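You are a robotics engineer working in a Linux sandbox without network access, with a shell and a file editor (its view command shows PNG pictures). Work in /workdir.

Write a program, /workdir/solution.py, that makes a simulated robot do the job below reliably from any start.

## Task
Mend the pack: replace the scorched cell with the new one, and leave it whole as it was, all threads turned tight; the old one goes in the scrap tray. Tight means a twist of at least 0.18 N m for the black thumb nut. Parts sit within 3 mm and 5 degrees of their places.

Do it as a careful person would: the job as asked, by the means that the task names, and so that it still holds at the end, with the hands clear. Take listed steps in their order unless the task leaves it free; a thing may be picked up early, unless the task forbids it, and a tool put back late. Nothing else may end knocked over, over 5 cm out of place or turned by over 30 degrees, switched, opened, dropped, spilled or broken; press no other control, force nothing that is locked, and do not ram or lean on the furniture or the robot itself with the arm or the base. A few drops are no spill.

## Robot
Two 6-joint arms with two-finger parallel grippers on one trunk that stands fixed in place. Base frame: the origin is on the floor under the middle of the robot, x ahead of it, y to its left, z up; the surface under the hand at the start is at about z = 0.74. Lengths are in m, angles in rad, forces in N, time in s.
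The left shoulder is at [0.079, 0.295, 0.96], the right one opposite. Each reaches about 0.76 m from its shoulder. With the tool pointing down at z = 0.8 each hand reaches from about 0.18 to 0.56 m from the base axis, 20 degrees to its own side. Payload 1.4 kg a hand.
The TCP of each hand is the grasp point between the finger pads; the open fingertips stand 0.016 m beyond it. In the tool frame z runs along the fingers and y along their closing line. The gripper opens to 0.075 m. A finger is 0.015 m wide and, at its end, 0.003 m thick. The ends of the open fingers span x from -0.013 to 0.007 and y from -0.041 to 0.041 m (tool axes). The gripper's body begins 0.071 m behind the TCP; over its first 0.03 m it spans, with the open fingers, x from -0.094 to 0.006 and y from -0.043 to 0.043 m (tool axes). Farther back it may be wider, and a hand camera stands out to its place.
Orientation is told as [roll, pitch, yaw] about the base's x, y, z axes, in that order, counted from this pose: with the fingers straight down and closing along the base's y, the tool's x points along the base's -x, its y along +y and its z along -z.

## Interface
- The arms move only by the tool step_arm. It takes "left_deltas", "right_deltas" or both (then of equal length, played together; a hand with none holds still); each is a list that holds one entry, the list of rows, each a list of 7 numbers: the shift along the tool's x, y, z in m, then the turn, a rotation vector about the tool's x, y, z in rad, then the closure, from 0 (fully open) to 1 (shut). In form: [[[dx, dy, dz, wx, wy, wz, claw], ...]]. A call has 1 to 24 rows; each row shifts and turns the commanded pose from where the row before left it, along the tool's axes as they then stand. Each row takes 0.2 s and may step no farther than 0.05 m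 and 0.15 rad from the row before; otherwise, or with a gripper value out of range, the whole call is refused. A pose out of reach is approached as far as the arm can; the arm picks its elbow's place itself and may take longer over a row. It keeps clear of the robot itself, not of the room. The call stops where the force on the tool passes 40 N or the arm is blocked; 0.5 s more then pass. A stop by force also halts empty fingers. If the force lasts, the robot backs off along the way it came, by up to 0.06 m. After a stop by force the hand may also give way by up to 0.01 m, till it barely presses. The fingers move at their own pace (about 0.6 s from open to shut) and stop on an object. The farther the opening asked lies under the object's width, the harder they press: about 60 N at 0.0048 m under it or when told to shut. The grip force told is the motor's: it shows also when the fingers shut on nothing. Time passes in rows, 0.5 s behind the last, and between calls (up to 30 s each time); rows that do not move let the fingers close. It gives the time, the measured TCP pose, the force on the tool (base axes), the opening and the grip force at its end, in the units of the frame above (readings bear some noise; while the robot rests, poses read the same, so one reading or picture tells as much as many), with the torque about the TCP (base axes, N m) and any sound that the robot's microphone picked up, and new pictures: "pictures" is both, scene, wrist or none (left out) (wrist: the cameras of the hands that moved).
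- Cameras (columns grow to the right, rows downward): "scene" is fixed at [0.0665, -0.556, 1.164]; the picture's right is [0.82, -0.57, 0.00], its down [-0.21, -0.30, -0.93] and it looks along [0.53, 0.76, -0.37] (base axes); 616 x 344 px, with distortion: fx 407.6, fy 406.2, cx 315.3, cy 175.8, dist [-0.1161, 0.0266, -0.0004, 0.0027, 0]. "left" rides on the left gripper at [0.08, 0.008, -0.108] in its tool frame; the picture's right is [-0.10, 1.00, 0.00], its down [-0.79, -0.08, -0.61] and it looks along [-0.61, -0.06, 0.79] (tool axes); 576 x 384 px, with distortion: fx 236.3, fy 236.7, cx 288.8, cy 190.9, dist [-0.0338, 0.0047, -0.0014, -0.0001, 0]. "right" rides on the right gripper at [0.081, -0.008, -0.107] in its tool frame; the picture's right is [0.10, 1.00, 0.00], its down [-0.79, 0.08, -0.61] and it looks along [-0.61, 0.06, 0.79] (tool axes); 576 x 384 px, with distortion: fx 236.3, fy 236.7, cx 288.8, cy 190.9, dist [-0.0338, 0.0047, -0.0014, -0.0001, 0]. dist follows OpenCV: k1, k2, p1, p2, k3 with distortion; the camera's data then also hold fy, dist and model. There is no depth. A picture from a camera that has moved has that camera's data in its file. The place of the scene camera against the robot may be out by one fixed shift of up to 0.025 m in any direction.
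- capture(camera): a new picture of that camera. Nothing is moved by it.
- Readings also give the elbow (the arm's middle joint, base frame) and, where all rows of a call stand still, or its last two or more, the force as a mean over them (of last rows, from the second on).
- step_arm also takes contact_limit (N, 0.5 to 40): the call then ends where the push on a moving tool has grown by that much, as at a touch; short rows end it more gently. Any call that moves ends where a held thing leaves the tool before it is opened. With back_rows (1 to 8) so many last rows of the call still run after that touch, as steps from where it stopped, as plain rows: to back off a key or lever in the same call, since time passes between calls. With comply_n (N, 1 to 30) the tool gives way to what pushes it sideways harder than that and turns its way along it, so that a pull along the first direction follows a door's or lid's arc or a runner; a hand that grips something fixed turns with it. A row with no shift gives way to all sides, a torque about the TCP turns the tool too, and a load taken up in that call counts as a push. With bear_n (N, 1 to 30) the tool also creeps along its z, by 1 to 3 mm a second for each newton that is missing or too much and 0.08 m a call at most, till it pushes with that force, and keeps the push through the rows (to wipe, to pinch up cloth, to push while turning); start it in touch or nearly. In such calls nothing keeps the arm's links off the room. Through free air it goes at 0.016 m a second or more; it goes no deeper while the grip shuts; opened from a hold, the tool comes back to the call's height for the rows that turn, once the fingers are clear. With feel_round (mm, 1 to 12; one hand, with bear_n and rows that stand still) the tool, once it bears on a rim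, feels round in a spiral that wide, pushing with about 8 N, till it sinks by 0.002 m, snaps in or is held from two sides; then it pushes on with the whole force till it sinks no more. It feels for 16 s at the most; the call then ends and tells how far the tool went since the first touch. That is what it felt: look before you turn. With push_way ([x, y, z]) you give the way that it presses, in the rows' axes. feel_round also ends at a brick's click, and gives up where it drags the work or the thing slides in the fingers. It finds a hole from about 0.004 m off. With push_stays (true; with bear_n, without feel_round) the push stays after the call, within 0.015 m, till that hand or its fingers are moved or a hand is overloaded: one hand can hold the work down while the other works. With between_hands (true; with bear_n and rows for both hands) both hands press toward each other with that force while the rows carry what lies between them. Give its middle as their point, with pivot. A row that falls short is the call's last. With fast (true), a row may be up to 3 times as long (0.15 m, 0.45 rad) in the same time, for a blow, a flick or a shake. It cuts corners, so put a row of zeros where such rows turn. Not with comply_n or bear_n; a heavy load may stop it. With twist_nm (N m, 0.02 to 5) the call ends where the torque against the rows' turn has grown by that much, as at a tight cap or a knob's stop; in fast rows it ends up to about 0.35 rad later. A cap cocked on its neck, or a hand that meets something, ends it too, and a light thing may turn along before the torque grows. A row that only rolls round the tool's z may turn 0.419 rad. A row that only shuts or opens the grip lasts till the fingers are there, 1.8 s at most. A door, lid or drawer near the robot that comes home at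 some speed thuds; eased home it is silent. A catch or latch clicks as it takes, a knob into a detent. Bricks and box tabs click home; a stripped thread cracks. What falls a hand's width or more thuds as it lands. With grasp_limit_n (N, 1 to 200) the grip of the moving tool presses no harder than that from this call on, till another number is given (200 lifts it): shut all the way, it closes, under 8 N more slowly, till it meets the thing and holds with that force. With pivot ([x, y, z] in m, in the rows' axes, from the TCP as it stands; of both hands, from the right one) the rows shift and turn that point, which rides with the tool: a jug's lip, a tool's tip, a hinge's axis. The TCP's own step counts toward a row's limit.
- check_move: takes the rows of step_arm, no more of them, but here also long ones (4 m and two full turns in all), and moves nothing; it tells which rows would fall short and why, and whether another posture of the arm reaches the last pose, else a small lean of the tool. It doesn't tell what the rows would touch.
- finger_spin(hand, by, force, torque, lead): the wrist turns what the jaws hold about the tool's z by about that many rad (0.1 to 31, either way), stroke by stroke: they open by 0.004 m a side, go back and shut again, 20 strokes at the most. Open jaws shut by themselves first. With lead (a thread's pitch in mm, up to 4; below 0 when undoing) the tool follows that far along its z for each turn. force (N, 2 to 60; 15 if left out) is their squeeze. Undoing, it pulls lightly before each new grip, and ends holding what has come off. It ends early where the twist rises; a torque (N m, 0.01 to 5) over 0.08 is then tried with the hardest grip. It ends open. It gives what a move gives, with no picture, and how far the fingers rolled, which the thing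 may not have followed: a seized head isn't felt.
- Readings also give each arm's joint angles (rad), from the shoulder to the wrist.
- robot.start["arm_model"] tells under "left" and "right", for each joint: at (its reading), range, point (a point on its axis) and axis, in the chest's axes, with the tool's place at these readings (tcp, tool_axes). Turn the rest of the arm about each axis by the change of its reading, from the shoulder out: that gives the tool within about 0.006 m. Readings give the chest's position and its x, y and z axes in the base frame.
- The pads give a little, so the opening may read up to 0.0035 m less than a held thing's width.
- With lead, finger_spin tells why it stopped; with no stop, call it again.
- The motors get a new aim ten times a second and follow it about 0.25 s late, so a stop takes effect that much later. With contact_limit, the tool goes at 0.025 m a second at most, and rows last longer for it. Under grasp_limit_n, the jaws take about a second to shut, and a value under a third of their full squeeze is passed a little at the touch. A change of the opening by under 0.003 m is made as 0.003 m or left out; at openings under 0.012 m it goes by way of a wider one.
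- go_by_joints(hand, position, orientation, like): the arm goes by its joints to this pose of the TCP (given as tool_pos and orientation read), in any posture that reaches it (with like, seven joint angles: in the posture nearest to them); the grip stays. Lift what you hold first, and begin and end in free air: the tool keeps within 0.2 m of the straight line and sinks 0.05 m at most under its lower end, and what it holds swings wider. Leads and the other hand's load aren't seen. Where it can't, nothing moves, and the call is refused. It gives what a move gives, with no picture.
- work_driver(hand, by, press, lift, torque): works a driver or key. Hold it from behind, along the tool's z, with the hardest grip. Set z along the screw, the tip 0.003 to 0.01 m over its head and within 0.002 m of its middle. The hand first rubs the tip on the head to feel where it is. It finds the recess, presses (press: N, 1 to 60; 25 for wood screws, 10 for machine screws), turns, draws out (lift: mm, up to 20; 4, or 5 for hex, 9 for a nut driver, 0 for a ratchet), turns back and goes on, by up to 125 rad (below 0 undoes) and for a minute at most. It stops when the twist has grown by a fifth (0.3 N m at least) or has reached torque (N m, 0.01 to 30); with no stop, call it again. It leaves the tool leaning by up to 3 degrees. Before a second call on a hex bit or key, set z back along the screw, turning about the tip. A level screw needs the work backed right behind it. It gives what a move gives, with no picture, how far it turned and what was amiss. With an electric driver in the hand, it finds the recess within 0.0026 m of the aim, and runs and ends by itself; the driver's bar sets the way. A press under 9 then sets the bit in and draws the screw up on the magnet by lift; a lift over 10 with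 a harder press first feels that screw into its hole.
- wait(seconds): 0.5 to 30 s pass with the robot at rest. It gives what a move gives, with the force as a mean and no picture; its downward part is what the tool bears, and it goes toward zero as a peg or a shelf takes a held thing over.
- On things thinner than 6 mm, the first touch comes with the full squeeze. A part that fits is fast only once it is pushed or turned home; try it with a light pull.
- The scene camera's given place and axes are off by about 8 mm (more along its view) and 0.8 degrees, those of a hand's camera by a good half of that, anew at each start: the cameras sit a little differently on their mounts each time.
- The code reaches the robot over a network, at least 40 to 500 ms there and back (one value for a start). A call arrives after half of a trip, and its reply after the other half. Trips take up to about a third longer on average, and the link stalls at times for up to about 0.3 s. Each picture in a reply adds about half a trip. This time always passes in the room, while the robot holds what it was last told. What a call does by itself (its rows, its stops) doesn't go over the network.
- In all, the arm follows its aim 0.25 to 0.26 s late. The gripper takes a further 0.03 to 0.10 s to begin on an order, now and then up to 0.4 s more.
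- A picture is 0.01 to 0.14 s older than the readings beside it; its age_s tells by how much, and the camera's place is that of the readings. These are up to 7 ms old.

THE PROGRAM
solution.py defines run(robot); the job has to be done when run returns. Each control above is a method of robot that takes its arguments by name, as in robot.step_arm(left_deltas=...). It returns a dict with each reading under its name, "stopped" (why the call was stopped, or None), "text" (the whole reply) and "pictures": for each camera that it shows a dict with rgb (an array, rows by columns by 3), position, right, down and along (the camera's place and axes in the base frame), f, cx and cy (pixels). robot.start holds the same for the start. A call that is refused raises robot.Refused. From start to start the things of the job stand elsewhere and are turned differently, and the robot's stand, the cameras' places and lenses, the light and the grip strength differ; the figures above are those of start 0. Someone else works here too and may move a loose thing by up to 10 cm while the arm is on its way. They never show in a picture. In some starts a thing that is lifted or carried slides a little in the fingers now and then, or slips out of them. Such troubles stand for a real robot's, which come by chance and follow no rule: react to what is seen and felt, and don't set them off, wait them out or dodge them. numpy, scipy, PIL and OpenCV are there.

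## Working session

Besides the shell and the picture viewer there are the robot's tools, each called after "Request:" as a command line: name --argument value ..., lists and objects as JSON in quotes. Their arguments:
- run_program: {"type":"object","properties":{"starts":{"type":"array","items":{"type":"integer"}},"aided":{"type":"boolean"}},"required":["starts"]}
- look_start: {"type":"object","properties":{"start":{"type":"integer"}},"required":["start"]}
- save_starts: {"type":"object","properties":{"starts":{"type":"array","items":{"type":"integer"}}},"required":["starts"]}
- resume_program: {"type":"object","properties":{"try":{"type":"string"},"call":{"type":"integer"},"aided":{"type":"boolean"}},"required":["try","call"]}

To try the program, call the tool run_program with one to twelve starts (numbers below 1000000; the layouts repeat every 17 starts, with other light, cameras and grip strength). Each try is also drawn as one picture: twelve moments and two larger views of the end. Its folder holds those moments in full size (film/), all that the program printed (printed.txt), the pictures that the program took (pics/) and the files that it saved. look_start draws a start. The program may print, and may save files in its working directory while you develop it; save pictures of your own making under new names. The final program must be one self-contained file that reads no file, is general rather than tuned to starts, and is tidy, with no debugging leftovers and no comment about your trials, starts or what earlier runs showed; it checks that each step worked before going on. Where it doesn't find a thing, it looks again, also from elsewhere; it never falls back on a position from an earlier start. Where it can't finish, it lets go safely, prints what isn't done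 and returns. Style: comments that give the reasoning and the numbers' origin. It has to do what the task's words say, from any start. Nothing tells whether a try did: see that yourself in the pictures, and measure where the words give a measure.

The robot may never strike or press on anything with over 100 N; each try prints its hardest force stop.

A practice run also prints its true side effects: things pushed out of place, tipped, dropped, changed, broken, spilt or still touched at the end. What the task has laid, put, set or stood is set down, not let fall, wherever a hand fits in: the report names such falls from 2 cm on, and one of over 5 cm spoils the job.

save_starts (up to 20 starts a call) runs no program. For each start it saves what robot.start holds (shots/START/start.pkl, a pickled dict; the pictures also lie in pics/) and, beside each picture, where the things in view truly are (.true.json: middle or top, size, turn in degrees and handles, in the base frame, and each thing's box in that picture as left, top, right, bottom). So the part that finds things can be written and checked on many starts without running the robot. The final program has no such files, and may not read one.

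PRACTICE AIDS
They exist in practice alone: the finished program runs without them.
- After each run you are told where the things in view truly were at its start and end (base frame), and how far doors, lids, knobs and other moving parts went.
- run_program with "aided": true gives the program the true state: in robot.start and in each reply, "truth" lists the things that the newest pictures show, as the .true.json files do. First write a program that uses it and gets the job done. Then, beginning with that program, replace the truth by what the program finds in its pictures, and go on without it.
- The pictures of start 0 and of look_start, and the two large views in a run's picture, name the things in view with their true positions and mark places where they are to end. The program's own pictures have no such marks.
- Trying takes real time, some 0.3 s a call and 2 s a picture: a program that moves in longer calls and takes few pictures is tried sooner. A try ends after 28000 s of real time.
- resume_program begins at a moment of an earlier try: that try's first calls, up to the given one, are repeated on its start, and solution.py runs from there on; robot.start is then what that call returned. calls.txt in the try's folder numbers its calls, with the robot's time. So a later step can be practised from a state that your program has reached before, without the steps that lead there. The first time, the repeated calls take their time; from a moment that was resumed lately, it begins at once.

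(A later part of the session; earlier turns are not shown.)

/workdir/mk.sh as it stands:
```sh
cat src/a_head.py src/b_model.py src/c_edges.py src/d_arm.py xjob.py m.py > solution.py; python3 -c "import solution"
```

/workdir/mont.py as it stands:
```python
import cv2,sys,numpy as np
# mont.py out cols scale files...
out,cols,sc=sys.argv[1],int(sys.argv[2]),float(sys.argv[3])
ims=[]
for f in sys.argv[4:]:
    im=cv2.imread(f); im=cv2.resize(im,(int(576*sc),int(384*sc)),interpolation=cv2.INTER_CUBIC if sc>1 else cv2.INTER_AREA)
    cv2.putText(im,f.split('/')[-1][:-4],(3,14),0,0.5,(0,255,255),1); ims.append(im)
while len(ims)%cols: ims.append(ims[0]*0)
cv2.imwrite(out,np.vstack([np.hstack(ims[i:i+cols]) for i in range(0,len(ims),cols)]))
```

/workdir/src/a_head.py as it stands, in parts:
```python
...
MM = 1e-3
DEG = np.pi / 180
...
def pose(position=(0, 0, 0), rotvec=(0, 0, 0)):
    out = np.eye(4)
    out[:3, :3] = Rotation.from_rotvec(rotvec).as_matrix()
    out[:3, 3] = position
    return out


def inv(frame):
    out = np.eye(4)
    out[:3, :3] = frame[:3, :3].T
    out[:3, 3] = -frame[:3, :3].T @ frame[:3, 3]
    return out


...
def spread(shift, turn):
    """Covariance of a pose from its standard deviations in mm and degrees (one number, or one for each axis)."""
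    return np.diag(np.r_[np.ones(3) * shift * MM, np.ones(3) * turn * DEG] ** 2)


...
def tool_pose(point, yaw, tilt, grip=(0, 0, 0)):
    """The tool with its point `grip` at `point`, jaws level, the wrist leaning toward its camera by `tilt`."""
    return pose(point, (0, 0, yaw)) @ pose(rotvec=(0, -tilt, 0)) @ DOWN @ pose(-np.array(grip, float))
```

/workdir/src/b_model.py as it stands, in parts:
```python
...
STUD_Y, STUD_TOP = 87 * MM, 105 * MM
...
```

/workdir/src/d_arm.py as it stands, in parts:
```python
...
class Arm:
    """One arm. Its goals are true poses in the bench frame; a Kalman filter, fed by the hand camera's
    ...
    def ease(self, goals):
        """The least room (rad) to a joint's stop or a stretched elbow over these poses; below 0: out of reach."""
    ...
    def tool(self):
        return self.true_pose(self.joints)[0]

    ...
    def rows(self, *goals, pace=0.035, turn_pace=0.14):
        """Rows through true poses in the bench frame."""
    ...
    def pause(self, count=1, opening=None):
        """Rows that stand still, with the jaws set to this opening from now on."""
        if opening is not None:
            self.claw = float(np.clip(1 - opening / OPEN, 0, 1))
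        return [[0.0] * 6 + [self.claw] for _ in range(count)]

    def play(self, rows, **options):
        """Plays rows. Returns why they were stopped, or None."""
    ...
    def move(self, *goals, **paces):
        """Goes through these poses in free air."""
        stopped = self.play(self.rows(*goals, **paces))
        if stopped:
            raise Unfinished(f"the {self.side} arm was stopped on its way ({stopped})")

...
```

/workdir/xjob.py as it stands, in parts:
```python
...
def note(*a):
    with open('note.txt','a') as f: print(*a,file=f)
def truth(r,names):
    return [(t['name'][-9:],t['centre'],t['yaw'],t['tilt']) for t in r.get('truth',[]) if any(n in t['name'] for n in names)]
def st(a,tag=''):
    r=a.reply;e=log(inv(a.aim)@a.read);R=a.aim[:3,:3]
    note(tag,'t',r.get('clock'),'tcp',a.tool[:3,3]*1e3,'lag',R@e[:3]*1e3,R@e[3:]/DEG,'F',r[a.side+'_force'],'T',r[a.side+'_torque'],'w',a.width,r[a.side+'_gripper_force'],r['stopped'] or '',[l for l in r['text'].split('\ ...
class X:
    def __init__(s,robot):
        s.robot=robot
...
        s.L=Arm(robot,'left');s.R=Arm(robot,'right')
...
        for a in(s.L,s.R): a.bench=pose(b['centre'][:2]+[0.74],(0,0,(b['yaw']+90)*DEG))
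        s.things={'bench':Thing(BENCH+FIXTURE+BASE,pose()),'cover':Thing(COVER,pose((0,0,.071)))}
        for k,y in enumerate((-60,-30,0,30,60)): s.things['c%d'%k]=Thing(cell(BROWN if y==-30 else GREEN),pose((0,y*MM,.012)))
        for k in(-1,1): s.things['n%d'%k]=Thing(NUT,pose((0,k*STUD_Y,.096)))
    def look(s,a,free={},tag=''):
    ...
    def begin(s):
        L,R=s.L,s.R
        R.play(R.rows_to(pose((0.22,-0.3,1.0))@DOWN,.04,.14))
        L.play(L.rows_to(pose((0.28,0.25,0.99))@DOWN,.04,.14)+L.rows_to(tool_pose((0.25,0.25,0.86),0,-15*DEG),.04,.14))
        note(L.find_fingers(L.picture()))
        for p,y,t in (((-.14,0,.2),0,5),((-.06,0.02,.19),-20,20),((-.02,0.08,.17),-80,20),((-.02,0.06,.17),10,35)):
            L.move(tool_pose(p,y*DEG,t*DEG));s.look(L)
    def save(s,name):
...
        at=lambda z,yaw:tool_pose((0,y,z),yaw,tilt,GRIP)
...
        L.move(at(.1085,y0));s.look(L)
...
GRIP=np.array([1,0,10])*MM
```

```bash
cd /workdir; python3 - <<'E'
s=open('xjob.py').read()
a=s.index('    def save')
s=s[:a]+'''    def save(s,name):
        s.L.play(s.L.pause())
        d={'arms':{a.side:{k:v for k,v in a.__dict__.items() if k not in('robot','reply')} for a in(s.L,s.R)},'things':{n:(t.pose,t.holder and t.holder.side) for n,t in s.things.items()}}
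        pickle.dump(d,open(name+'.pkl','wb'));note('SAVED',name,'clock',s.L.reply['clock'])
    def load(s,f):
        d=pickle.load(open(f,'rb'))
        for a in(s.L,s.R): a.__dict__.update(d['arms'][a.side]);a.reply=s.robot.start
        for n,(p,h) in d['things'].items():
            if n in s.things: s.things[n].pose=p;s.things[n].holder={'left':s.L,'right':s.R,None:None}[h]
    def take(s,a,n,force):
        a.play(a.pause(1,0),grasp_limit_n=force);t=s.things[n];t.pose=inv(a.tool)@t.pose;t.holder=a;st(a,'take '+n)
    def drop(s,a,n,opening):
        t=s.things[n];t.pose=a.tool@t.pose;t.holder=None;a.play(a.pause(1,opening));st(a,'drop '+n)
    def unscrew(s,k,tilt):
        L=s.L;y=k*STUD_Y;nm='n%d'%k;n=s.things[nm]
        at=lambda z,yaw:tool_pose((0,y,z),yaw,tilt,GRIP)
        ok=[a for a in range(-120,100,5) if L.ease([at(.118,a*DEG)])>0.12];note(ok[0],ok[-1])
        y0,y1=max(ok[0],-105)*DEG,min(ok[-1],65)*DEG
        L.move(at(.14,y0));s.look(L);L.play(L.pause(1,.044))
        L.move(at(.1085,y0));s.look(L)
        rise=0;ys=np.linspace(y0,y1,11);N=int(np.ceil(6.4*2*np.pi/(y1-y0)))
        for i in range(N):
            z=.1085+min(.006,i*(y1-y0)/2/np.pi*1e-3)
            L.play(L.pause(4,0)+L.rows(*[at(z+.0004*i/10,yy) for i,yy in enumerate(ys[1:])],turn_pace=.4)+L.pause(1),grasp_limit_n=40 if i==0 else 15,fast=True)
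            L.play(L.pause(2,.044)+L.rows(*[at(z,yy) for yy in (ys[::-1][1:] if i<N-1 else ys[::-1][1:6])],turn_pace=.4),fast=True)
        s.look(L,{nm:spread((.3,.3,4),(.3,.3,0))});note(truth(L.reply,['nut']))
        s.take(L,nm,15)
        L.play(L.rows(at(.135,ys[5]),pace=.005),contact_limit=8);st(L,'lifted')
        s.look(L,{nm:spread(1.5,(4,4,0))});note(truth(L.reply,['nut','base']))
        return ys[5]
GRIP=np.array([1,0,10])*MM
'''
s=s.replace("s.robot=robot;s.L=Arm(robot,'left');s.R=Arm(robot,'right')\n        b=[t for t in robot.start['truth'] if 'base' in t['name']][0]",
"""s.robot=robot
        if 'arm_model' not in robot.start or 'left' not in robot.start.get('pictures',{}) or 'right' not in robot.start['pictures']:
            s0=pickle.load(open('/workdir/shots/1/start.pkl','rb'));robot.start['arm_model']=s0['arm_model'];robot.start['pictures']=s0['pictures']
        s.L=Arm(robot,'left');s.R=Arm(robot,'right')
        b=([t for t in robot.start.get('truth',[]) if 'base' in t['name']]+[dict(centre=[0,0,0],yaw=0)])[0]""")
open('xjob.py','w').write(s)
E
cat > m.py <<'E'
def run(robot):
    s=X(robot);s.begin();L=s.L
    for k,tilt,spot in ((1,25,(-.12,-.03)),(-1,33,(-.12,-.09))):
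        yaw=s.unscrew(k,tilt*DEG);t=s.things['n%d'%k]
        g=lambda z:tool_pose((*spot,z),-20*DEG,tilt*DEG,t.pose[:3,3])
        L.move(g(.13),g(.02));s.look(L,{'n%d'%k:spread(.5,(1,1,0))})
        L.move(g(-.002),pace=.006);st(L,'down');s.drop(L,'n%d'%k,.045);L.move(pose((0,0,.14))@L.tool);s.look(L);note(truth(L.reply,['nut']))
    s.save('nuts_off')
    for p,y,t in (((-.03,0.08,.14),-20,25),((-.0,-0.06,.14),-60,35)):
        L.move(tool_pose(p,y*DEG,t*DEG));s.look(L)
    L.play(L.pause(1,.075))
    at=lambda x,y,z:tool_pose((x,y,z),-90*DEG,25*DEG,GRIP)
    L.move(at(0,0,.135));s.look(L,{'cover':spread((1,1,.3),(.2,.2,.5))});L.move(at(0,0,.084));s.look(L)
    s.take(L,'cover',25)
    L.play(L.rows(at(0,0,.135),pace=.005),contact_limit=12);st(L,'lifted')
    s.look(L,{'cover':spread(1.5,2)});note(truth(L.reply,['cover','base','bar']))
    t=s.things['cover'];g=lambda z:pose((-.19,-.02,z))@inv(t.pose)
    L.move(g(.125),g(.02));s.look(L,{'cover':spread(1.5,2)})
    L.move(g(-.002),pace=.006);st(L,'down');s.drop(L,'cover',.075);L.move(pose((0,0,.14))@L.tool);s.look(L)
    s.save('cover_off')
    for p,y,t in (((-.06,0,.14),0,10),((-.09,0,.10),0,25),((-.02,0.06,.135),20,25),((-.02,-0.04,.135),-30,30),((0,0.1,.14),-90,15),((0,0,.135),-90,25),((0,-.05,.135),-75,25),((-.01,0.09,.135),-30,5)):
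        L.move(tool_pose(p,y*DEG,t*DEG));s.look(L)
    note(L.reply['truth'])
E
sh mk.sh
```

```text
(no output)
```

Request:
run_program --starts '[1]' --aided true

```text
start 1: the program crashed; ended at 315 s after 96 calls; force stops 0; side effects: none; picture: runs/008_start1/film.png
truly, at the start (base frame, m): green cell middle [0.49, 0.16, 0.784], turned -90.0 degrees; green cell middle [0.49, 0.13, 0.784], turned -90.0 degrees; green cell middle [0.49, 0.1, 0.784], turned -90.0 degrees; new cell middle [0.45, 0.266, 0.772], turned 69.0 degrees; green cell middle [0.49, 0.04, 0.784], turned -90.0 degrees; pack cover middle [0.49, 0.1, 0.824], turned -90.0 degrees; black thumb nut middle [0.49, 0.187, 0.844], turned -90.0 degrees; black thumb nut middle [0.49, 0.013, 0.844], turned -90.0 degrees; scorched cell middle [0.49, 0.07, 0.784], turned -90.0 degrees; scrap top [0.49, -0.17, 0.744], turned -90.0 degrees; scrap tray middle [0.49, -0.17, 0.757], turned -90.0 degrees; five-cell pack base middle [0.49, 0.1, 0.797], turned -90.0 degrees
truly, at the end (base frame, m): green cell middle [0.488, 0.161, 0.787], turned -92.0 degrees; green cell middle [0.487, 0.132, 0.789], turned -93.0 degrees; green cell middle [0.485, 0.102, 0.791], turned -93.0 degrees; new cell middle [0.45, 0.266, 0.772], turned 69.0 degrees; green cell middle [0.483, 0.042, 0.795], turned -93.0 degrees; pack cover middle [0.486, 0.104, 0.83], turned -93.0 degrees; black thumb nut middle [0.366, 0.073, 0.748], turned 123.0 degrees; black thumb nut middle [0.426, -0.193, 0.754], turned 97.0 degrees; scorched cell middle [0.484, 0.072, 0.793], turned -93.0 degrees; scrap top [0.49, -0.17, 0.744], turned -90.0 degrees; five-cell pack base middle [0.486, 0.102, 0.803],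 turned -92.0 degrees; scrap tray middle [0.49, -0.17, 0.757], turned -90.0 degrees; leaflet middle [0.749, 0.065, 0.873], turned -82.0 degrees
Traceback (most recent call last):
  File "solution.py", line 619, in run
    L.move(g(.13),g(.02));s.look(L,{'n%d'%k:spread(.5,(1,1,0))})
    ~~~~~~^^^^^^^^^^^^^^^
  File "solution.py", line 531, in move
    raise Unfinished(f"the {self.side} arm was stopped on its way ({stopped})")
<run_path>.Unfinished: the left arm was stopped on its way (stopped in row 3 (left hand): the held thing left the tool; the commanded pose is now the measured one)
```

```bash
cd /workdir; D=$(ls -td runs/*|head -1); cat $D/note.txt | sed 's/  */ /g; s/shift \[[^]]*\]//' | grep -v '^look \[[0-9.]*\] ' | cut -c1-1500; python3 mont.py v/a.png 3 1 $(ls $D/pics/*left.png | tail -12)
```

```text
True
-115 85
look [0.79 1. ] [625. 51.]  [('n1', array([ -0. , 87.19, 101.86, -0.04, -0.06, 0. ]))]
[('thumb nut', [0.49, 0.188, 0.85], 125.0, 0), ('thumb nut', [0.49, 0.013, 0.844], -90.0, 0)]
take n1 t 149.3 tcp [ -5.22 88.9 120.63] lag [-2.01 1.53 -3.18] [-0.21 0.34 0.19] F [3.9, -0.4, -0.3] T [0.0, 0.05, -0.04] w 0.027 15.9 []
lifted t 151.1 tcp [ -5.18 89.97 139.87] lag [-2.11 1.77 -4.56] [-0.07 0.45 0.3 ] F [-0.9, -0.4, -3.5] T [-0.04, -0.04, 0.0] w 0.027 15.6 []
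look [0.82 0.23] [621. 5.]  [('n1', array([ 0.07, 87.57, 121.19, 0.05, 0.28, 0.1 ]))]
[('thumb nut', [0.49, 0.188, 0.869], 123.0, 0), ('thumb nut', [0.49, 0.013, 0.844], -90.0, 0), ('pack base', [0.49, 0.1, 0.797], -90.0, 0)]
look [0.77 0.91] [359. 21.]  [('n1', array([-123.99, -27.37, 18.45, -0.27, -0.21, -0.05]))]
down t 158.0 tcp [-129. -26.04 18.01] lag [-3.73 2.02 1.46] [-0. 0.7 0.07] F [-2.8, 0.7, 11.2] T [0.12, -0.01, 0.05] w 0.027 15.2 []
drop n1 t 159.2 tcp [-131.37 -32.24 18.32] lag [-6.13 -4.18 1.86] [-1.67 1.26 -0.24] F [-3.4, -3.2, 13.7] T [0.36, -0.06, 0.1] w 0.0447 0.2 []
[('thumb nut', [0.366, 0.073, 0.748], 123.0, 0), ('thumb nut', [0.49, 0.013, 0.844], -90.0, 0)]
-110 40
look [0.63 0. ] [412. 0.]  [('n-1', array([ -0., -87., 96., 0., 0., -0.]))]
[('thumb nut', [0.366, 0.073, 0.748], 123.0, 0), ('thumb nut', [0.426, -0.193, 0.754], 97.0, 90)]
take n-1 t 309.9 tcp [ -4.53 -83.42 120.23] lag [-0.32 0.65 -2.85] [-0.22 0.35 -0.09] F [2.2, -2.0, 0.6] T [0.02, 0.03, 0.01] w 0.0047 19.7 []
lifted t 311.8 tcp [ -9.33 -79.59 133.59] lag [ -5.83 5.09 -10.29] [1. 1.66 0.15] F [1.0, 0.3, -5.8] T [-0.06, 0.02, 0.03] w 0.0047 19.5 []
look [0.29 0. ] [174. 0.]  [('n-1', array([ -5.2 , -82.55, 109.21, 1.25, 1.15, 0.09]))]
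[('thumb nut', [0.366, 0.073, 0.748], 123.0, 0), ('thumb nut', [0.426, -0.193, 0.754], 97.0, 90), ('pack base', [0.488, 0.103, 0.803], -90.0, 4)]
```

View /workdir/v/a.png

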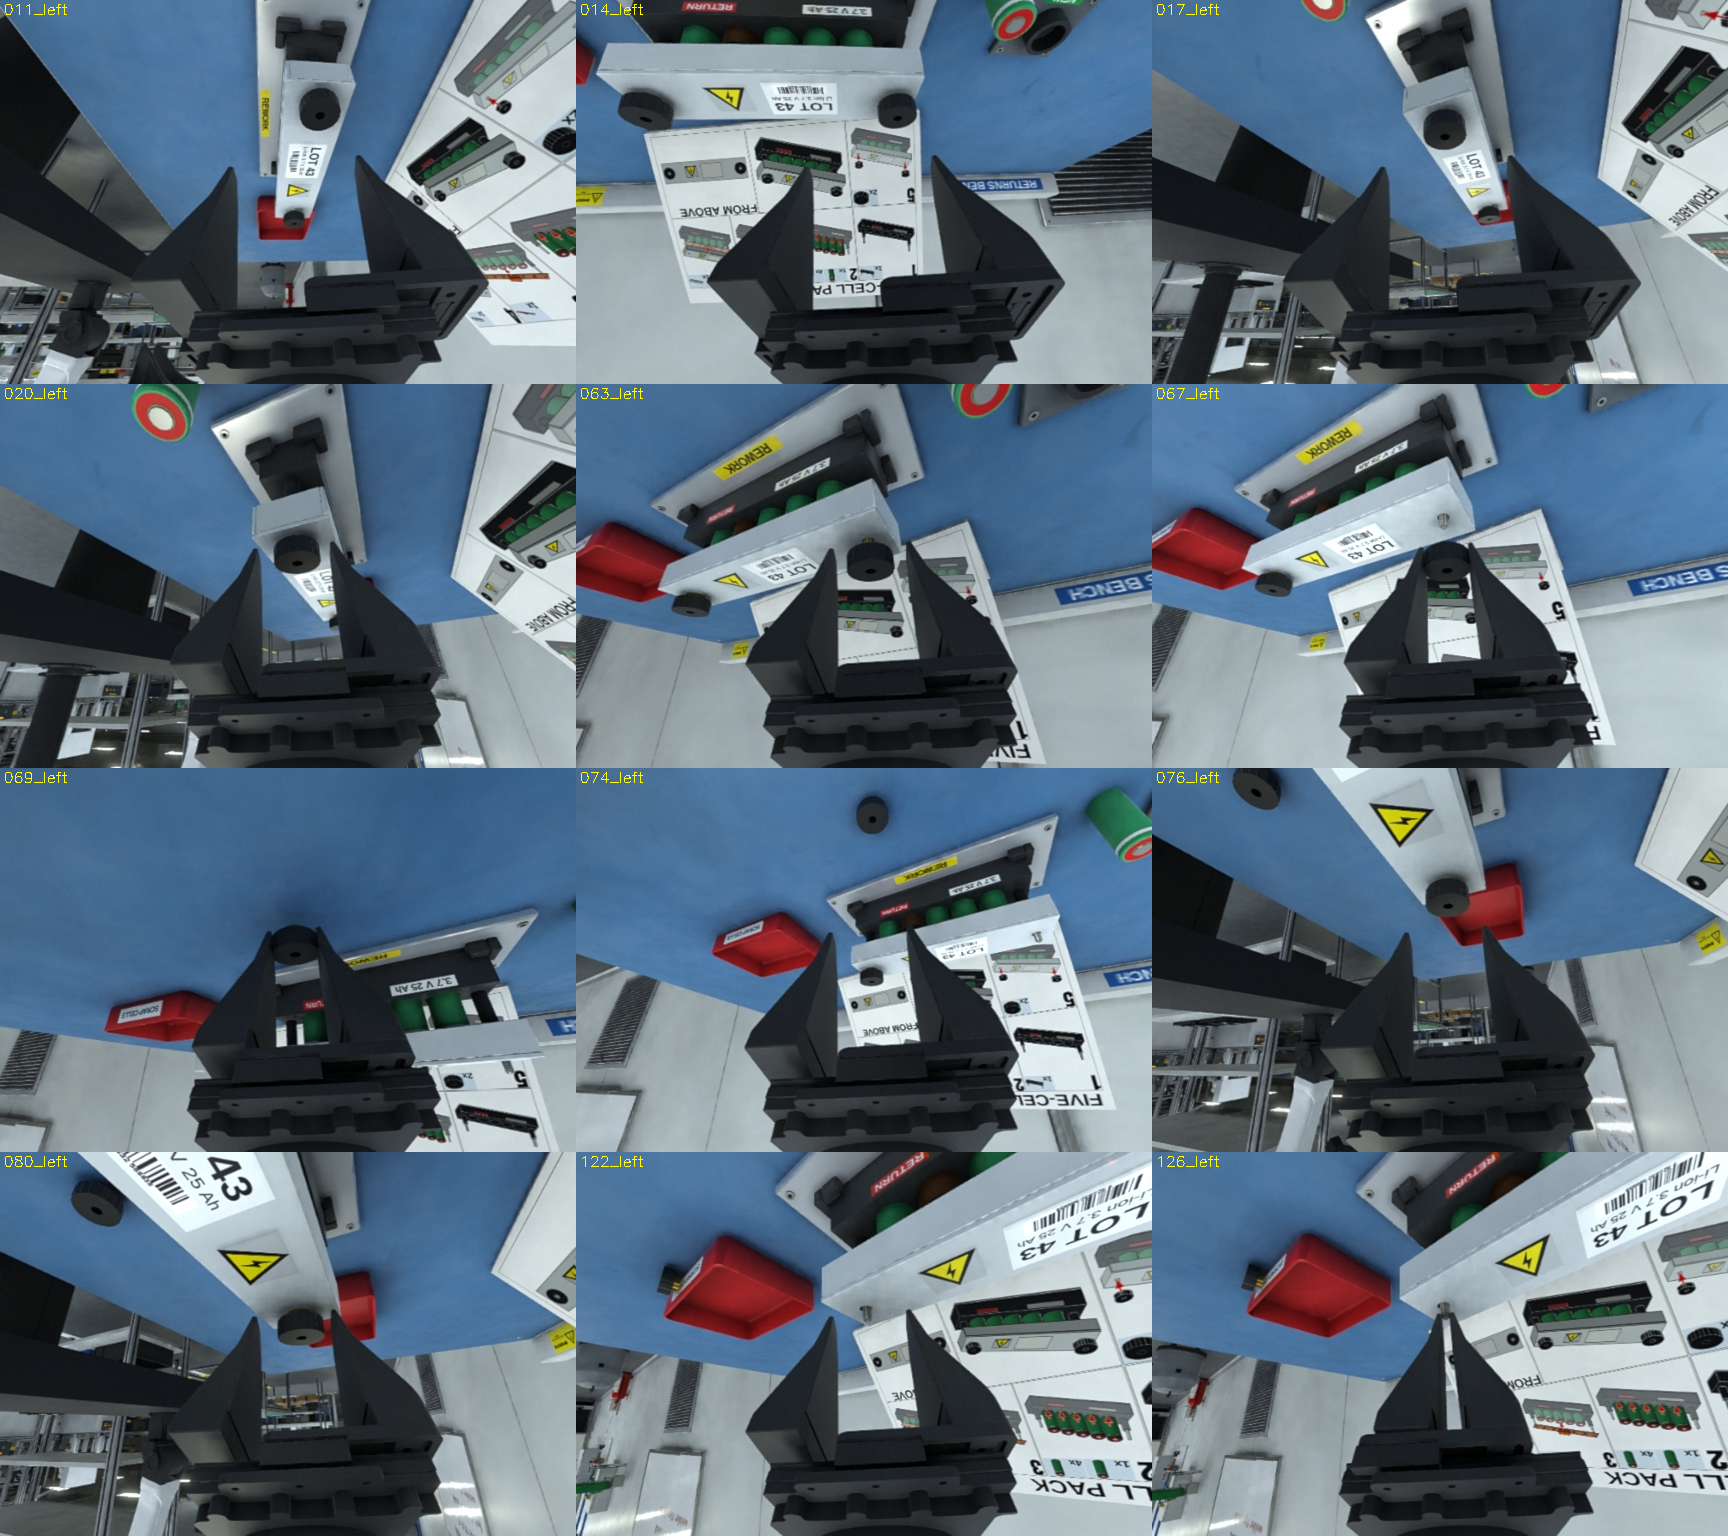

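```bash
cd /workdir; ls; cat mk.sh; cat src/a_head.py src/b_model.py
```

```text
ba.py
cams.pkl
dev.py
kin0.py
lst.py
m.py
mk.sh
mont.py
o2
pics
runs
shots
solution.py
src
start0
t1.py
t2.py
t3.py
t4.py
t5.py
t6.py
v
vlib.py
xjob.py
xlib.py
cat src/a_head.py src/b_model.py src/c_edges.py src/d_arm.py xjob.py m.py > solution.py; python3 -c "import solution"
import cv2
import numpy as np
from scipy.linalg import block_diag
from scipy.ndimage import gaussian_filter1d, maximum_filter1d
from scipy.spatial import ConvexHull
from scipy.spatial.transform import Rotation

MM = 1e-3
DEG = np.pi / 180


# ---------------------------------------------------------------- poses

def pose(position=(0, 0, 0), rotvec=(0, 0, 0)):
    out = np.eye(4)
    out[:3, :3] = Rotation.from_rotvec(rotvec).as_matrix()
    out[:3, 3] = position
    return out


def inv(frame):
    out = np.eye(4)
    out[:3, :3] = frame[:3, :3].T
    out[:3, 3] = -frame[:3, :3].T @ frame[:3, 3]
    return out


def apply(frame, points):
    return np.asarray(points, float) @ frame[:3, :3].T + frame[:3, 3]


def log(frame):
    """Shift and rotation vector of a pose: the inverse of pose()."""
    return np.r_[frame[:3, 3], Rotation.from_matrix(frame[:3, :3]).as_rotvec()]


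def exp(twist):
    return pose(twist[:3], twist[3:])


def adjoint(frame):
    """Carries a small motion told in a frame's own axes to the axes around it."""
    turn = frame[:3, :3]
    return np.block([[turn, np.cross(frame[:3, 3], turn.T).T], [np.zeros((3, 3)), turn]])


def unit(vector):
    return np.asarray(vector, float) / np.linalg.norm(vector, axis=-1, keepdims=True)


def spread(shift, turn):
    """Covariance of a pose from its standard deviations in mm and degrees (one number, or one for each axis)."""
    return np.diag(np.r_[np.ones(3) * shift * MM, np.ones(3) * turn * DEG] ** 2)


DOWN = np.diag([-1.0, 1.0, -1.0, 1.0])  # the tool with its fingers straight down and its camera toward -x


def tool_pose(point, yaw, tilt, grip=(0, 0, 0)):
    """The tool with its point `grip` at `point`, jaws level, the wrist leaning toward its camera by `tilt`."""
    return pose(point, (0, 0, yaw)) @ pose(rotvec=(0, -tilt, 0)) @ DOWN @ pose(-np.array(grip, float))


# ---------------------------------------------------------------- shapes
# Sizes are in mm, measured from pictures of the parts. The bench frame has its origin on the mat under
# the pack's middle, y along the pack to the robot's left, x away from the pack's labelled front, z up.

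BLUE, BLACK, STEEL, GREY = (75, 112, 148), (45, 47, 47), (150, 148, 146), (195, 195, 192)
YELLOW, GREEN, RED, BROWN = (215, 190, 30), (35, 105, 62), (200, 42, 36), (50, 28, 12)
BRASS = (130, 100, 45)
UNKNOWN = (-1, -1, -1)
GAMMA = 1.9  # undoing the pictures' gamma keeps a blurred edge from creeping toward its dark side


class Solid:
    """A convex solid, from its corners in mm. Only a traced one is looked for; the others just hide things."""

    def __init__(self, corners, colour, traced=True):
        hull = ConvexHull(np.array(corners, float))
        planes, face = np.unique(hull.equations.round(6), axis=0, return_inverse=True)
        pairs = [(a, k, b) for a, row in enumerate(hull.neighbors) for k, b in enumerate(row) if face[a] < face[b]]
        self.corners = hull.points[hull.vertices] * MM
        self.planes = planes * [1, 1, 1, MM]
        self.edges = np.array([hull.points[np.delete(hull.simplices[a], k)] for a, k, _ in pairs]) * MM
        self.sides = np.array([(face[a], face[b]) for a, _, b in pairs])
        self.colour, self.traced = colour, traced


def box(xs, ys, zs, colour, traced=True):
    return Solid([(x, y, z) for x in xs for y in ys for z in zs], colour, traced)


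def rod(y, radius, zs, colour, traced=True):
    turns = np.arange(32) * np.pi / 16
    return Solid([(radius * np.cos(a), y + radius * np.sin(a), z) for a in turns for z in zs], colour, traced)


def finger(side, colour, margin=0.0):
    """One finger in the tool frame with the jaws shut, from its sections: z, far edge, outer and inner face."""
    sections = ((16, -5.3, 2.8, -0.2), (-11, -29, 7.6, 0.5), (-30, -51, 15.5, 3), (-49, -84, 23.2, 1), (-62, -92, 23.2, 1))
    return [Solid([(x, side * y, z + margin) for z, far, outer, inner in pair
                   for x, y in ((7 + margin, inner - margin), (7 + margin, outer + margin),
                                (far, inner - margin), (far, inner + 2 + margin))], colour)
            for pair in zip(sections, sections[1:])]


FINGERS = {side: finger(side, (52, 52, 52)) for side in (-1, 1)}
FINGER_MASKS = {side: finger(side, UNKNOWN, 0.8) for side in (-1, 1)}
PALM = [box((-94, 12), (-62, 62), (-100, -61), UNKNOWN)]
BACKDROP = [box((-5000, 5000), (-5000, 5000), (1000, 1010), BLUE, False)]

STUD_Y, STUD_TOP = 87 * MM, 105 * MM
BENCH = [box((-2000, 2000), (-2000, 2000), (-10, 0), BLUE, False)]
FIXTURE = [box((-47, 47), (-127.2, 127.2), (0, 7.6), STEEL), box((-45.2, -34), (-35, 35), (7.6, 8.3), YELLOW)]
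FIXTURE += [box((a * 22.5, a * 30), (b * 85, b * 106), (7.6, 19), BLACK) for a in (-1, 1) for b in (-1, 1)]
FIXTURE += [box((a * 9, a * 22.5), (b * 98.5, b * 106), (7.6, 19), BLACK) for a in (-1, 1) for b in (-1, 1)]
BASE = [box((-22, 22), (-98, 98), (7.6, 41.2), BLACK), box((-22.1, -22), (20, 70), (29.2, 38.8), GREY),
        box((-22.1, -22), (-63.3, -27), (29.8, 38.4), (150, 50, 55), False)]
BASE += [rod(y, 6, (41.2, 77), BLACK) for y in (-87, 87)]
COVER = [box((-23.9, 23.9), (-102, 102), (0, 25), GREY),
         Solid([(x, y, z) for x, y in ((-12.3, -45.2), (-12.3, -19.2), (12.6, -32.2)) for z in (25, 25.1)], BLACK, False),
         Solid([(x, y, z) for x, y in ((-10, -42), (-10, -22.4), (8.8, -32.2)) for z in (25, 25.2)], YELLOW)]
NUT = [rod(0, 8, (0, 5.2), BRASS, False), rod(0, 14.1, (5.2, 15.9), BLACK)]
def cell(colour): return [rod(0, 13.1, (29.2, 65), colour)]
```

```bash
cd /workdir; cat src/c_edges.py
```

```text
# ---------------------------------------------------------------- fitting shapes to pictures

class Picture:
    """A picture with its lens. Points on it are told in the pixels of an ideal lens, from its middle."""

    def __init__(self, data):
        self.data = data
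        self.f = data["f"]
        self.read = np.eye(4)
        axes = np.array([data["right"], data["down"], data["along"]]).T
        self.read[:3, :3] = Rotation.from_matrix(axes).as_matrix()
        self.read[:3, 3] = data["position"]
        rgb = data["rgb"].astype(np.float32)
        # The bench's mat serves as the grey card: it takes out the camera's gain and colour cast.
        mat = (rgb[..., 2] > 1.3 * rgb[..., 0]) & (rgb[..., 2] > 1.1 * rgb[..., 1]) & (rgb[..., 2] > 50)
        gain = np.array(BLUE) / np.median(rgb[mat], axis=0) if mat.sum() > 500 else np.ones(3)
        self.rgb = rgb * gain.astype(np.float32)

    def project(self, points):
        return self.f * points[..., :2] / np.maximum(points[..., 2:], 1e-3)

    def rays(self, spots):
        return np.concatenate([spots / self.f, np.ones(spots.shape[:-1] + (1,))], axis=-1)

    def pixels(self, spots):
        k1, k2, p1, p2, k3 = self.data.get("dist", np.zeros(5))
        x, y = spots[..., 0] / self.f, spots[..., 1] / self.f
        r2 = np.minimum(x * x + y * y, 2.5)  # the lens's polynomial folds back outside the picture
        radial = 1 + r2 * (k1 + r2 * (k2 + r2 * k3))
        u = self.f * (x * radial + 2 * p1 * x * y + p2 * (r2 + 2 * x * x)) + self.data["cx"]
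        v = self.data.get("fy", self.f) * (y * radial + p1 * (r2 + 2 * y * y) + 2 * p2 * x * y)
        return np.stack([u, v + self.data["cy"]], axis=-1).astype(np.float32)

    def shows(self, spots, margin=3):
        at = self.pixels(spots)
        return ((at > margin) & (at < np.array(self.rgb.shape[1::-1]) - 1 - margin)).all(axis=-1)

    def colours(self, spots):
        """Colours at a two-dimensional array of points."""
        return cv2.remap(self.rgb, self.pixels(spots), None, cv2.INTER_LINEAR, borderMode=cv2.BORDER_REPLICATE)


def tone(rgb):
    """Colour as brightness and two hues, scaled so that shading and grain make about one unit."""
    r, g, b = np.moveaxis(np.log(np.maximum(rgb, 0) + 25.0), -1, 0)
    return np.stack([(r + g + b) / 3 / 0.25, (r - g) / 0.17, ((r + g) / 2 - b) / 0.17], axis=-1)


def first_hits(scene, rays):
    """For rays from the camera: the first solid that each meets (-1: none), and that solid's colour."""
    depth, which = np.full(len(rays), np.inf), np.full(len(rays), -1)
    for index, (solid, frame, _) in enumerate(scene):
        near = np.arange(len(rays))
        corners = apply(frame, solid.corners)
        if corners[:, 2].min() > 1e-3:
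            flat = corners[:, :2] / corners[:, 2:]
            near = np.flatnonzero(((rays[:, :2] >= flat.min(0)) & (rays[:, :2] <= flat.max(0))).all(1))
        height = solid.planes[:, :3] @ inv(frame)[:3, 3] + solid.planes[:, 3]
        slope = rays[near] @ (frame[:3, :3] @ solid.planes[:, :3].T)
        reach = -height / np.where(slope == 0, 1e-12, slope)
        enter = np.where(slope < 0, reach, 0).max(1)
        hit = (enter < np.where(slope >= 0, reach, np.inf).min(1)) & (enter > 0) & (enter < depth[near])
        depth[near[hit]], which[near[hit]] = enter[hit], index
    return which, np.array([solid.colour for solid, _, _ in scene] + [UNKNOWN], float)[which]


class Outline:
    """Points on the visible outlines of the fitted bodies, each with the colours due on its two sides.

    bodies: (solids, pose in the camera's frame, number) each. A body without a number only hides things.
    """

    def __init__(self, picture, bodies, spacing=3.0):
        scene = [(solid, frame, number) for solids, frame, number in bodies for solid in solids]
        found = [np.zeros((0, 7))]
        for index, (solid, frame, number) in enumerate(scene):
            if number is None or not solid.traced:
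                continue
            facing = solid.planes[:, :3] @ inv(frame)[:3, 3] + solid.planes[:, 3] > 0
            ends = apply(frame, solid.edges[facing[solid.sides[:, 0]] != facing[solid.sides[:, 1]]])
            ends = ends[(ends[:, :, 2] > 0.015).all(1)]
            flat = picture.project(ends)
            way = flat[:, 1] - flat[:, 0]
            length = np.linalg.norm(way, axis=1) + 1e-9
            normal = way[:, ::-1] * [1, -1] / length[:, None]
            outward = np.cross(ends[:, 0], ends[:, 1]) @ apply(frame, solid.corners.mean(0))
            normal *= np.sign(outward)[:, None]
            run = np.r_[0, np.cumsum(np.minimum(length, 1000))]
            marks = np.arange(spacing / 2, run[-1], spacing)
            edge = np.searchsorted(run, marks) - 1
            part = ((marks - run[edge]) / np.diff(run)[edge])[:, None]
            points = ends[edge, 0] * (1 - part) + ends[edge, 1] * part
            found.append(np.c_[points, normal[edge], np.tile([index, number], (len(edge), 1))])
        found = np.vstack(found)
        found = found[picture.shows(picture.project(found[:, :3]))]
        spots, normals = picture.project(found[:, :3]), found[:, 3:5]
        probes = spots[:, None] + np.array([-1.6, -0.2, 0.2, 1.6])[:, None] * normals[:, None]
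        which, colour = first_hits(scene, picture.rays(probes.reshape(-1, 2)))
        which, colour = which.reshape(-1, 4), colour.reshape(-1, 4, 3)
        inside, outside = tone(colour[:, 1]), tone(colour[:, 2])
        keep = ((which[:, 1] == found[:, 5]) & (colour >= 0).all((1, 2))
                & (colour[:, 0] == colour[:, 1]).all(1) & (colour[:, 2] == colour[:, 3]).all(1)
                & (np.linalg.norm(inside - outside, axis=1) > 1.6))
        self.picture = picture
        self.points, self.spots, self.normals = found[keep, :3], spots[keep], normals[keep]
        self.solids, self.numbers = found[keep, 5].astype(int), found[keep, 6].astype(int)
        self.inside, self.outside = inside[keep], outside[keep]
        self.step = colour[keep, 2] - colour[keep, 1]

    def keep(self, chosen):
        self.kept = chosen
        for name in ("points", "spots", "normals", "solids", "numbers", "inside", "outside", "step"):
            setattr(self, name, getattr(self, name)[chosen])

    def slopes(self):
        """Pixels that each point moves outward for a small motion told in the camera's frame."""
        depth = self.points[:, 2:]
        push = np.c_[self.normals, -(self.normals * self.points[:, :2] / depth).sum(1)] * self.picture.f / depth
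        return np.c_[push, np.cross(self.points, push)]

    def search(self, reach):
        """How much each place across the outline, in half pixels, looks like the edge that is due (0 to 1)."""
        self.offsets = np.arange(-reach, reach + 0.25, 0.5)
        wide = np.arange(-reach - 2, reach + 2.25, 0.5)
        spots = self.spots[:, None] + wide[:, None] * self.normals[:, None]
        along = (self.normals[:, ::-1] * [1, -1])[:, None]
        rgb = sum(self.picture.colours(spots + side * along) for side in (-1, 0, 1)) / 3
        seen = tone(rgb)
        before, after = seen[:, :-8], seen[:, 8:]
        due = (self.outside - self.inside)[:, None]
        rise = ((after - before) * due).sum(2) / (due * due).sum(2)
        alike_in = np.exp(-((before - self.inside[:, None]) ** 2).sum(2) / 8)
        alike_out = np.exp(-((after - self.outside[:, None]) ** 2).sum(2) / 8)
        self.score = np.clip(rise, 0, 1) * alike_in * (0.4 + 0.6 * alike_out) * self.picture.shows(spots[:, 4:-4], 1)
        level = ((np.maximum(rgb, 0) / 128) ** GAMMA * unit(self.step)[:, None]).sum(2)
        self.gradient = gaussian_filter1d(level, 1.2, axis=1, order=1)[:, 4:-4]

    def matches(self):
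        """Each point's offset to its edge, from the steepest place near the best score, and that score."""
        rows = np.arange(len(self.score))
        best = (self.score * np.exp(-0.5 * (self.offsets / self.offsets[-1]) ** 2)).argmax(1)
        near = np.abs(np.arange(len(self.offsets)) - best[:, None]) <= 3
        peak = np.where(near, self.gradient, -np.inf).argmax(1)
        inner = np.clip(peak, 1, len(self.offsets) - 2)
        a, b, c = (self.gradient[rows, inner + k] for k in (-1, 0, 1))
        sharp = (b >= a) & (b >= c) & (b > 0)
        shift = 0.25 * (a - c) / np.minimum(a - 2 * b + c, -1e-9)
        return self.offsets[inner] + shift * sharp, self.score[rows, best] * sharp


def sweep(outline, slopes, spread):
    """The correction, among draws from its spread, that lays the most of the outline on edges."""
    dice = np.random.default_rng(0)
    root = np.linalg.cholesky(spread + 1e-14 * np.eye(len(spread)))
    moves = slopes @ root
    reach = float(np.clip(np.ceil(3 * np.percentile(np.linalg.norm(moves, axis=1), 80)), 4, 60))
    outline.search(reach)
    rows, mean, shape = np.arange(len(moves)), np.zeros(len(root)), np.eye(len(root))
    for blur in np.geomspace(max(reach / 8, 1), 0.7, 7):
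        score = gaussian_filter1d(maximum_filter1d(outline.score, int(2 * blur) | 1, axis=1), 2 * blur, axis=1)
        score = np.pad(score, ((0, 0), (1, 1)))
        draws = mean + dice.standard_normal((1500, len(root))) @ shape.T
        at = np.clip(np.rint((draws @ moves.T + reach) * 2).astype(int) + 1, 0, score.shape[1] - 1)
        merit = score[rows, at].mean(1) - 0.002 * (draws ** 2).sum(1)
        best = draws[np.argsort(merit)[-60:]]
        mean, shape = best.mean(0), np.linalg.cholesky(1.5 * np.cov(best.T) + 1e-6 * np.eye(len(root)))
    return root @ mean


class Thing:
    """A body with its pose: in the bench frame, or in the tool frame of the arm that holds it."""

    def __init__(self, solids, place):
        self.solids, self.pose, self.holder = solids, place, None


class Fit:
    """Lays bodies on one picture.

    view: the bench frame in the camera's frame, with view_spread, the covariance of its error.
    fixed: (solids, pose in the bench frame) of the bodies that tell where the camera is.
    free: (solids, pose, spread, held) of the bodies whose pose is sought too; spread is the covariance in the
    body's own axes, and a held body's pose is told in the camera's frame.
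    masks: (solids, pose in the camera's frame) of whatever only hides things.
    """

    def __init__(self, picture, view, view_spread, fixed, free=(), masks=()):
        self.picture, self.view, self.fixed, self.masks = picture, view, fixed, masks
        self.free, self.poses = free, [place for _, place, _, _ in free]
        prior = block_diag(view_spread, *[spread for _, _, spread, _ in free])
        prior = prior + 1e-12 * np.eye(len(prior))
        self.shift, self.spread = np.zeros(len(prior)), prior
        self.quality, self.count = np.zeros(1 + len(free)), np.zeros(1 + len(free))
        for number in range(1 + len(free)):
            # The camera first, then body by body: a search in six unknowns at a time is dense enough.
            outline, slopes = self.trace(5.0)
            own = slice(6 * number, 6 * number + 6)
            outline.keep(outline.numbers == number)
            if len(outline.spots) >= 8:
                step = np.zeros(len(prior))
                step[own] = sweep(outline, slopes[outline.kept][:, own], prior[own, own])
                self.advance(step)
        stiffness = np.linalg.inv(prior)
        for reach in (4, 3, 2, 2):
            outline, slopes = self.trace(2.5)
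            if len(slopes) < 8:
                return
            outline.search(reach)
            offsets, score = outline.matches()
            step = np.zeros(len(prior))
            for _ in range(5):
                # Neighbouring points err together, so each counts as good to a pixel only.
                weight = np.clip(3 * score - 0.3, 0, 1) / (1 + ((offsets - slopes @ step) / (0.35 * reach)) ** 2) ** 2
                self.spread = np.linalg.inv((slopes.T * weight) @ slopes + stiffness)
                step = self.spread @ ((slopes.T * weight) @ offsets - stiffness @ self.shift)
            self.advance(step)
        self.outline = outline
        good = (score > 0.2) & (np.abs(offsets - slopes @ step) < 1)
        self.count = np.bincount(outline.numbers, good, len(self.count))
        self.quality = self.count / np.maximum(np.bincount(outline.numbers, minlength=len(self.count)), 1)

    def trace(self, spacing):
        frames = [place if held else self.view @ place for place, (_, _, _, held) in zip(self.poses, self.free)]
        bodies = [(solids, self.view @ place, 0) for solids, place in self.fixed]
        bodies += [(body[0], frame, k + 1) for k, (body, frame) in enumerate(zip(self.free, frames))]
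        outline = Outline(self.picture, bodies + [(solids, frame, None) for solids, frame in self.masks], spacing)
        moves = outline.slopes()
        on_bench = np.array([True] + [not held for _, _, _, held in self.free])[outline.numbers]
        own = [moves @ adjoint(frame) * (outline.numbers == k + 1)[:, None] for k, frame in enumerate(frames)]
        return outline, np.hstack([moves * on_bench[:, None]] + own)

    def advance(self, step):
        self.shift = self.shift + step
        self.view = exp(step[:6]) @ self.view
        self.poses = [place @ exp(move) for place, move in zip(self.poses, step[6:].reshape(-1, 6))]
```

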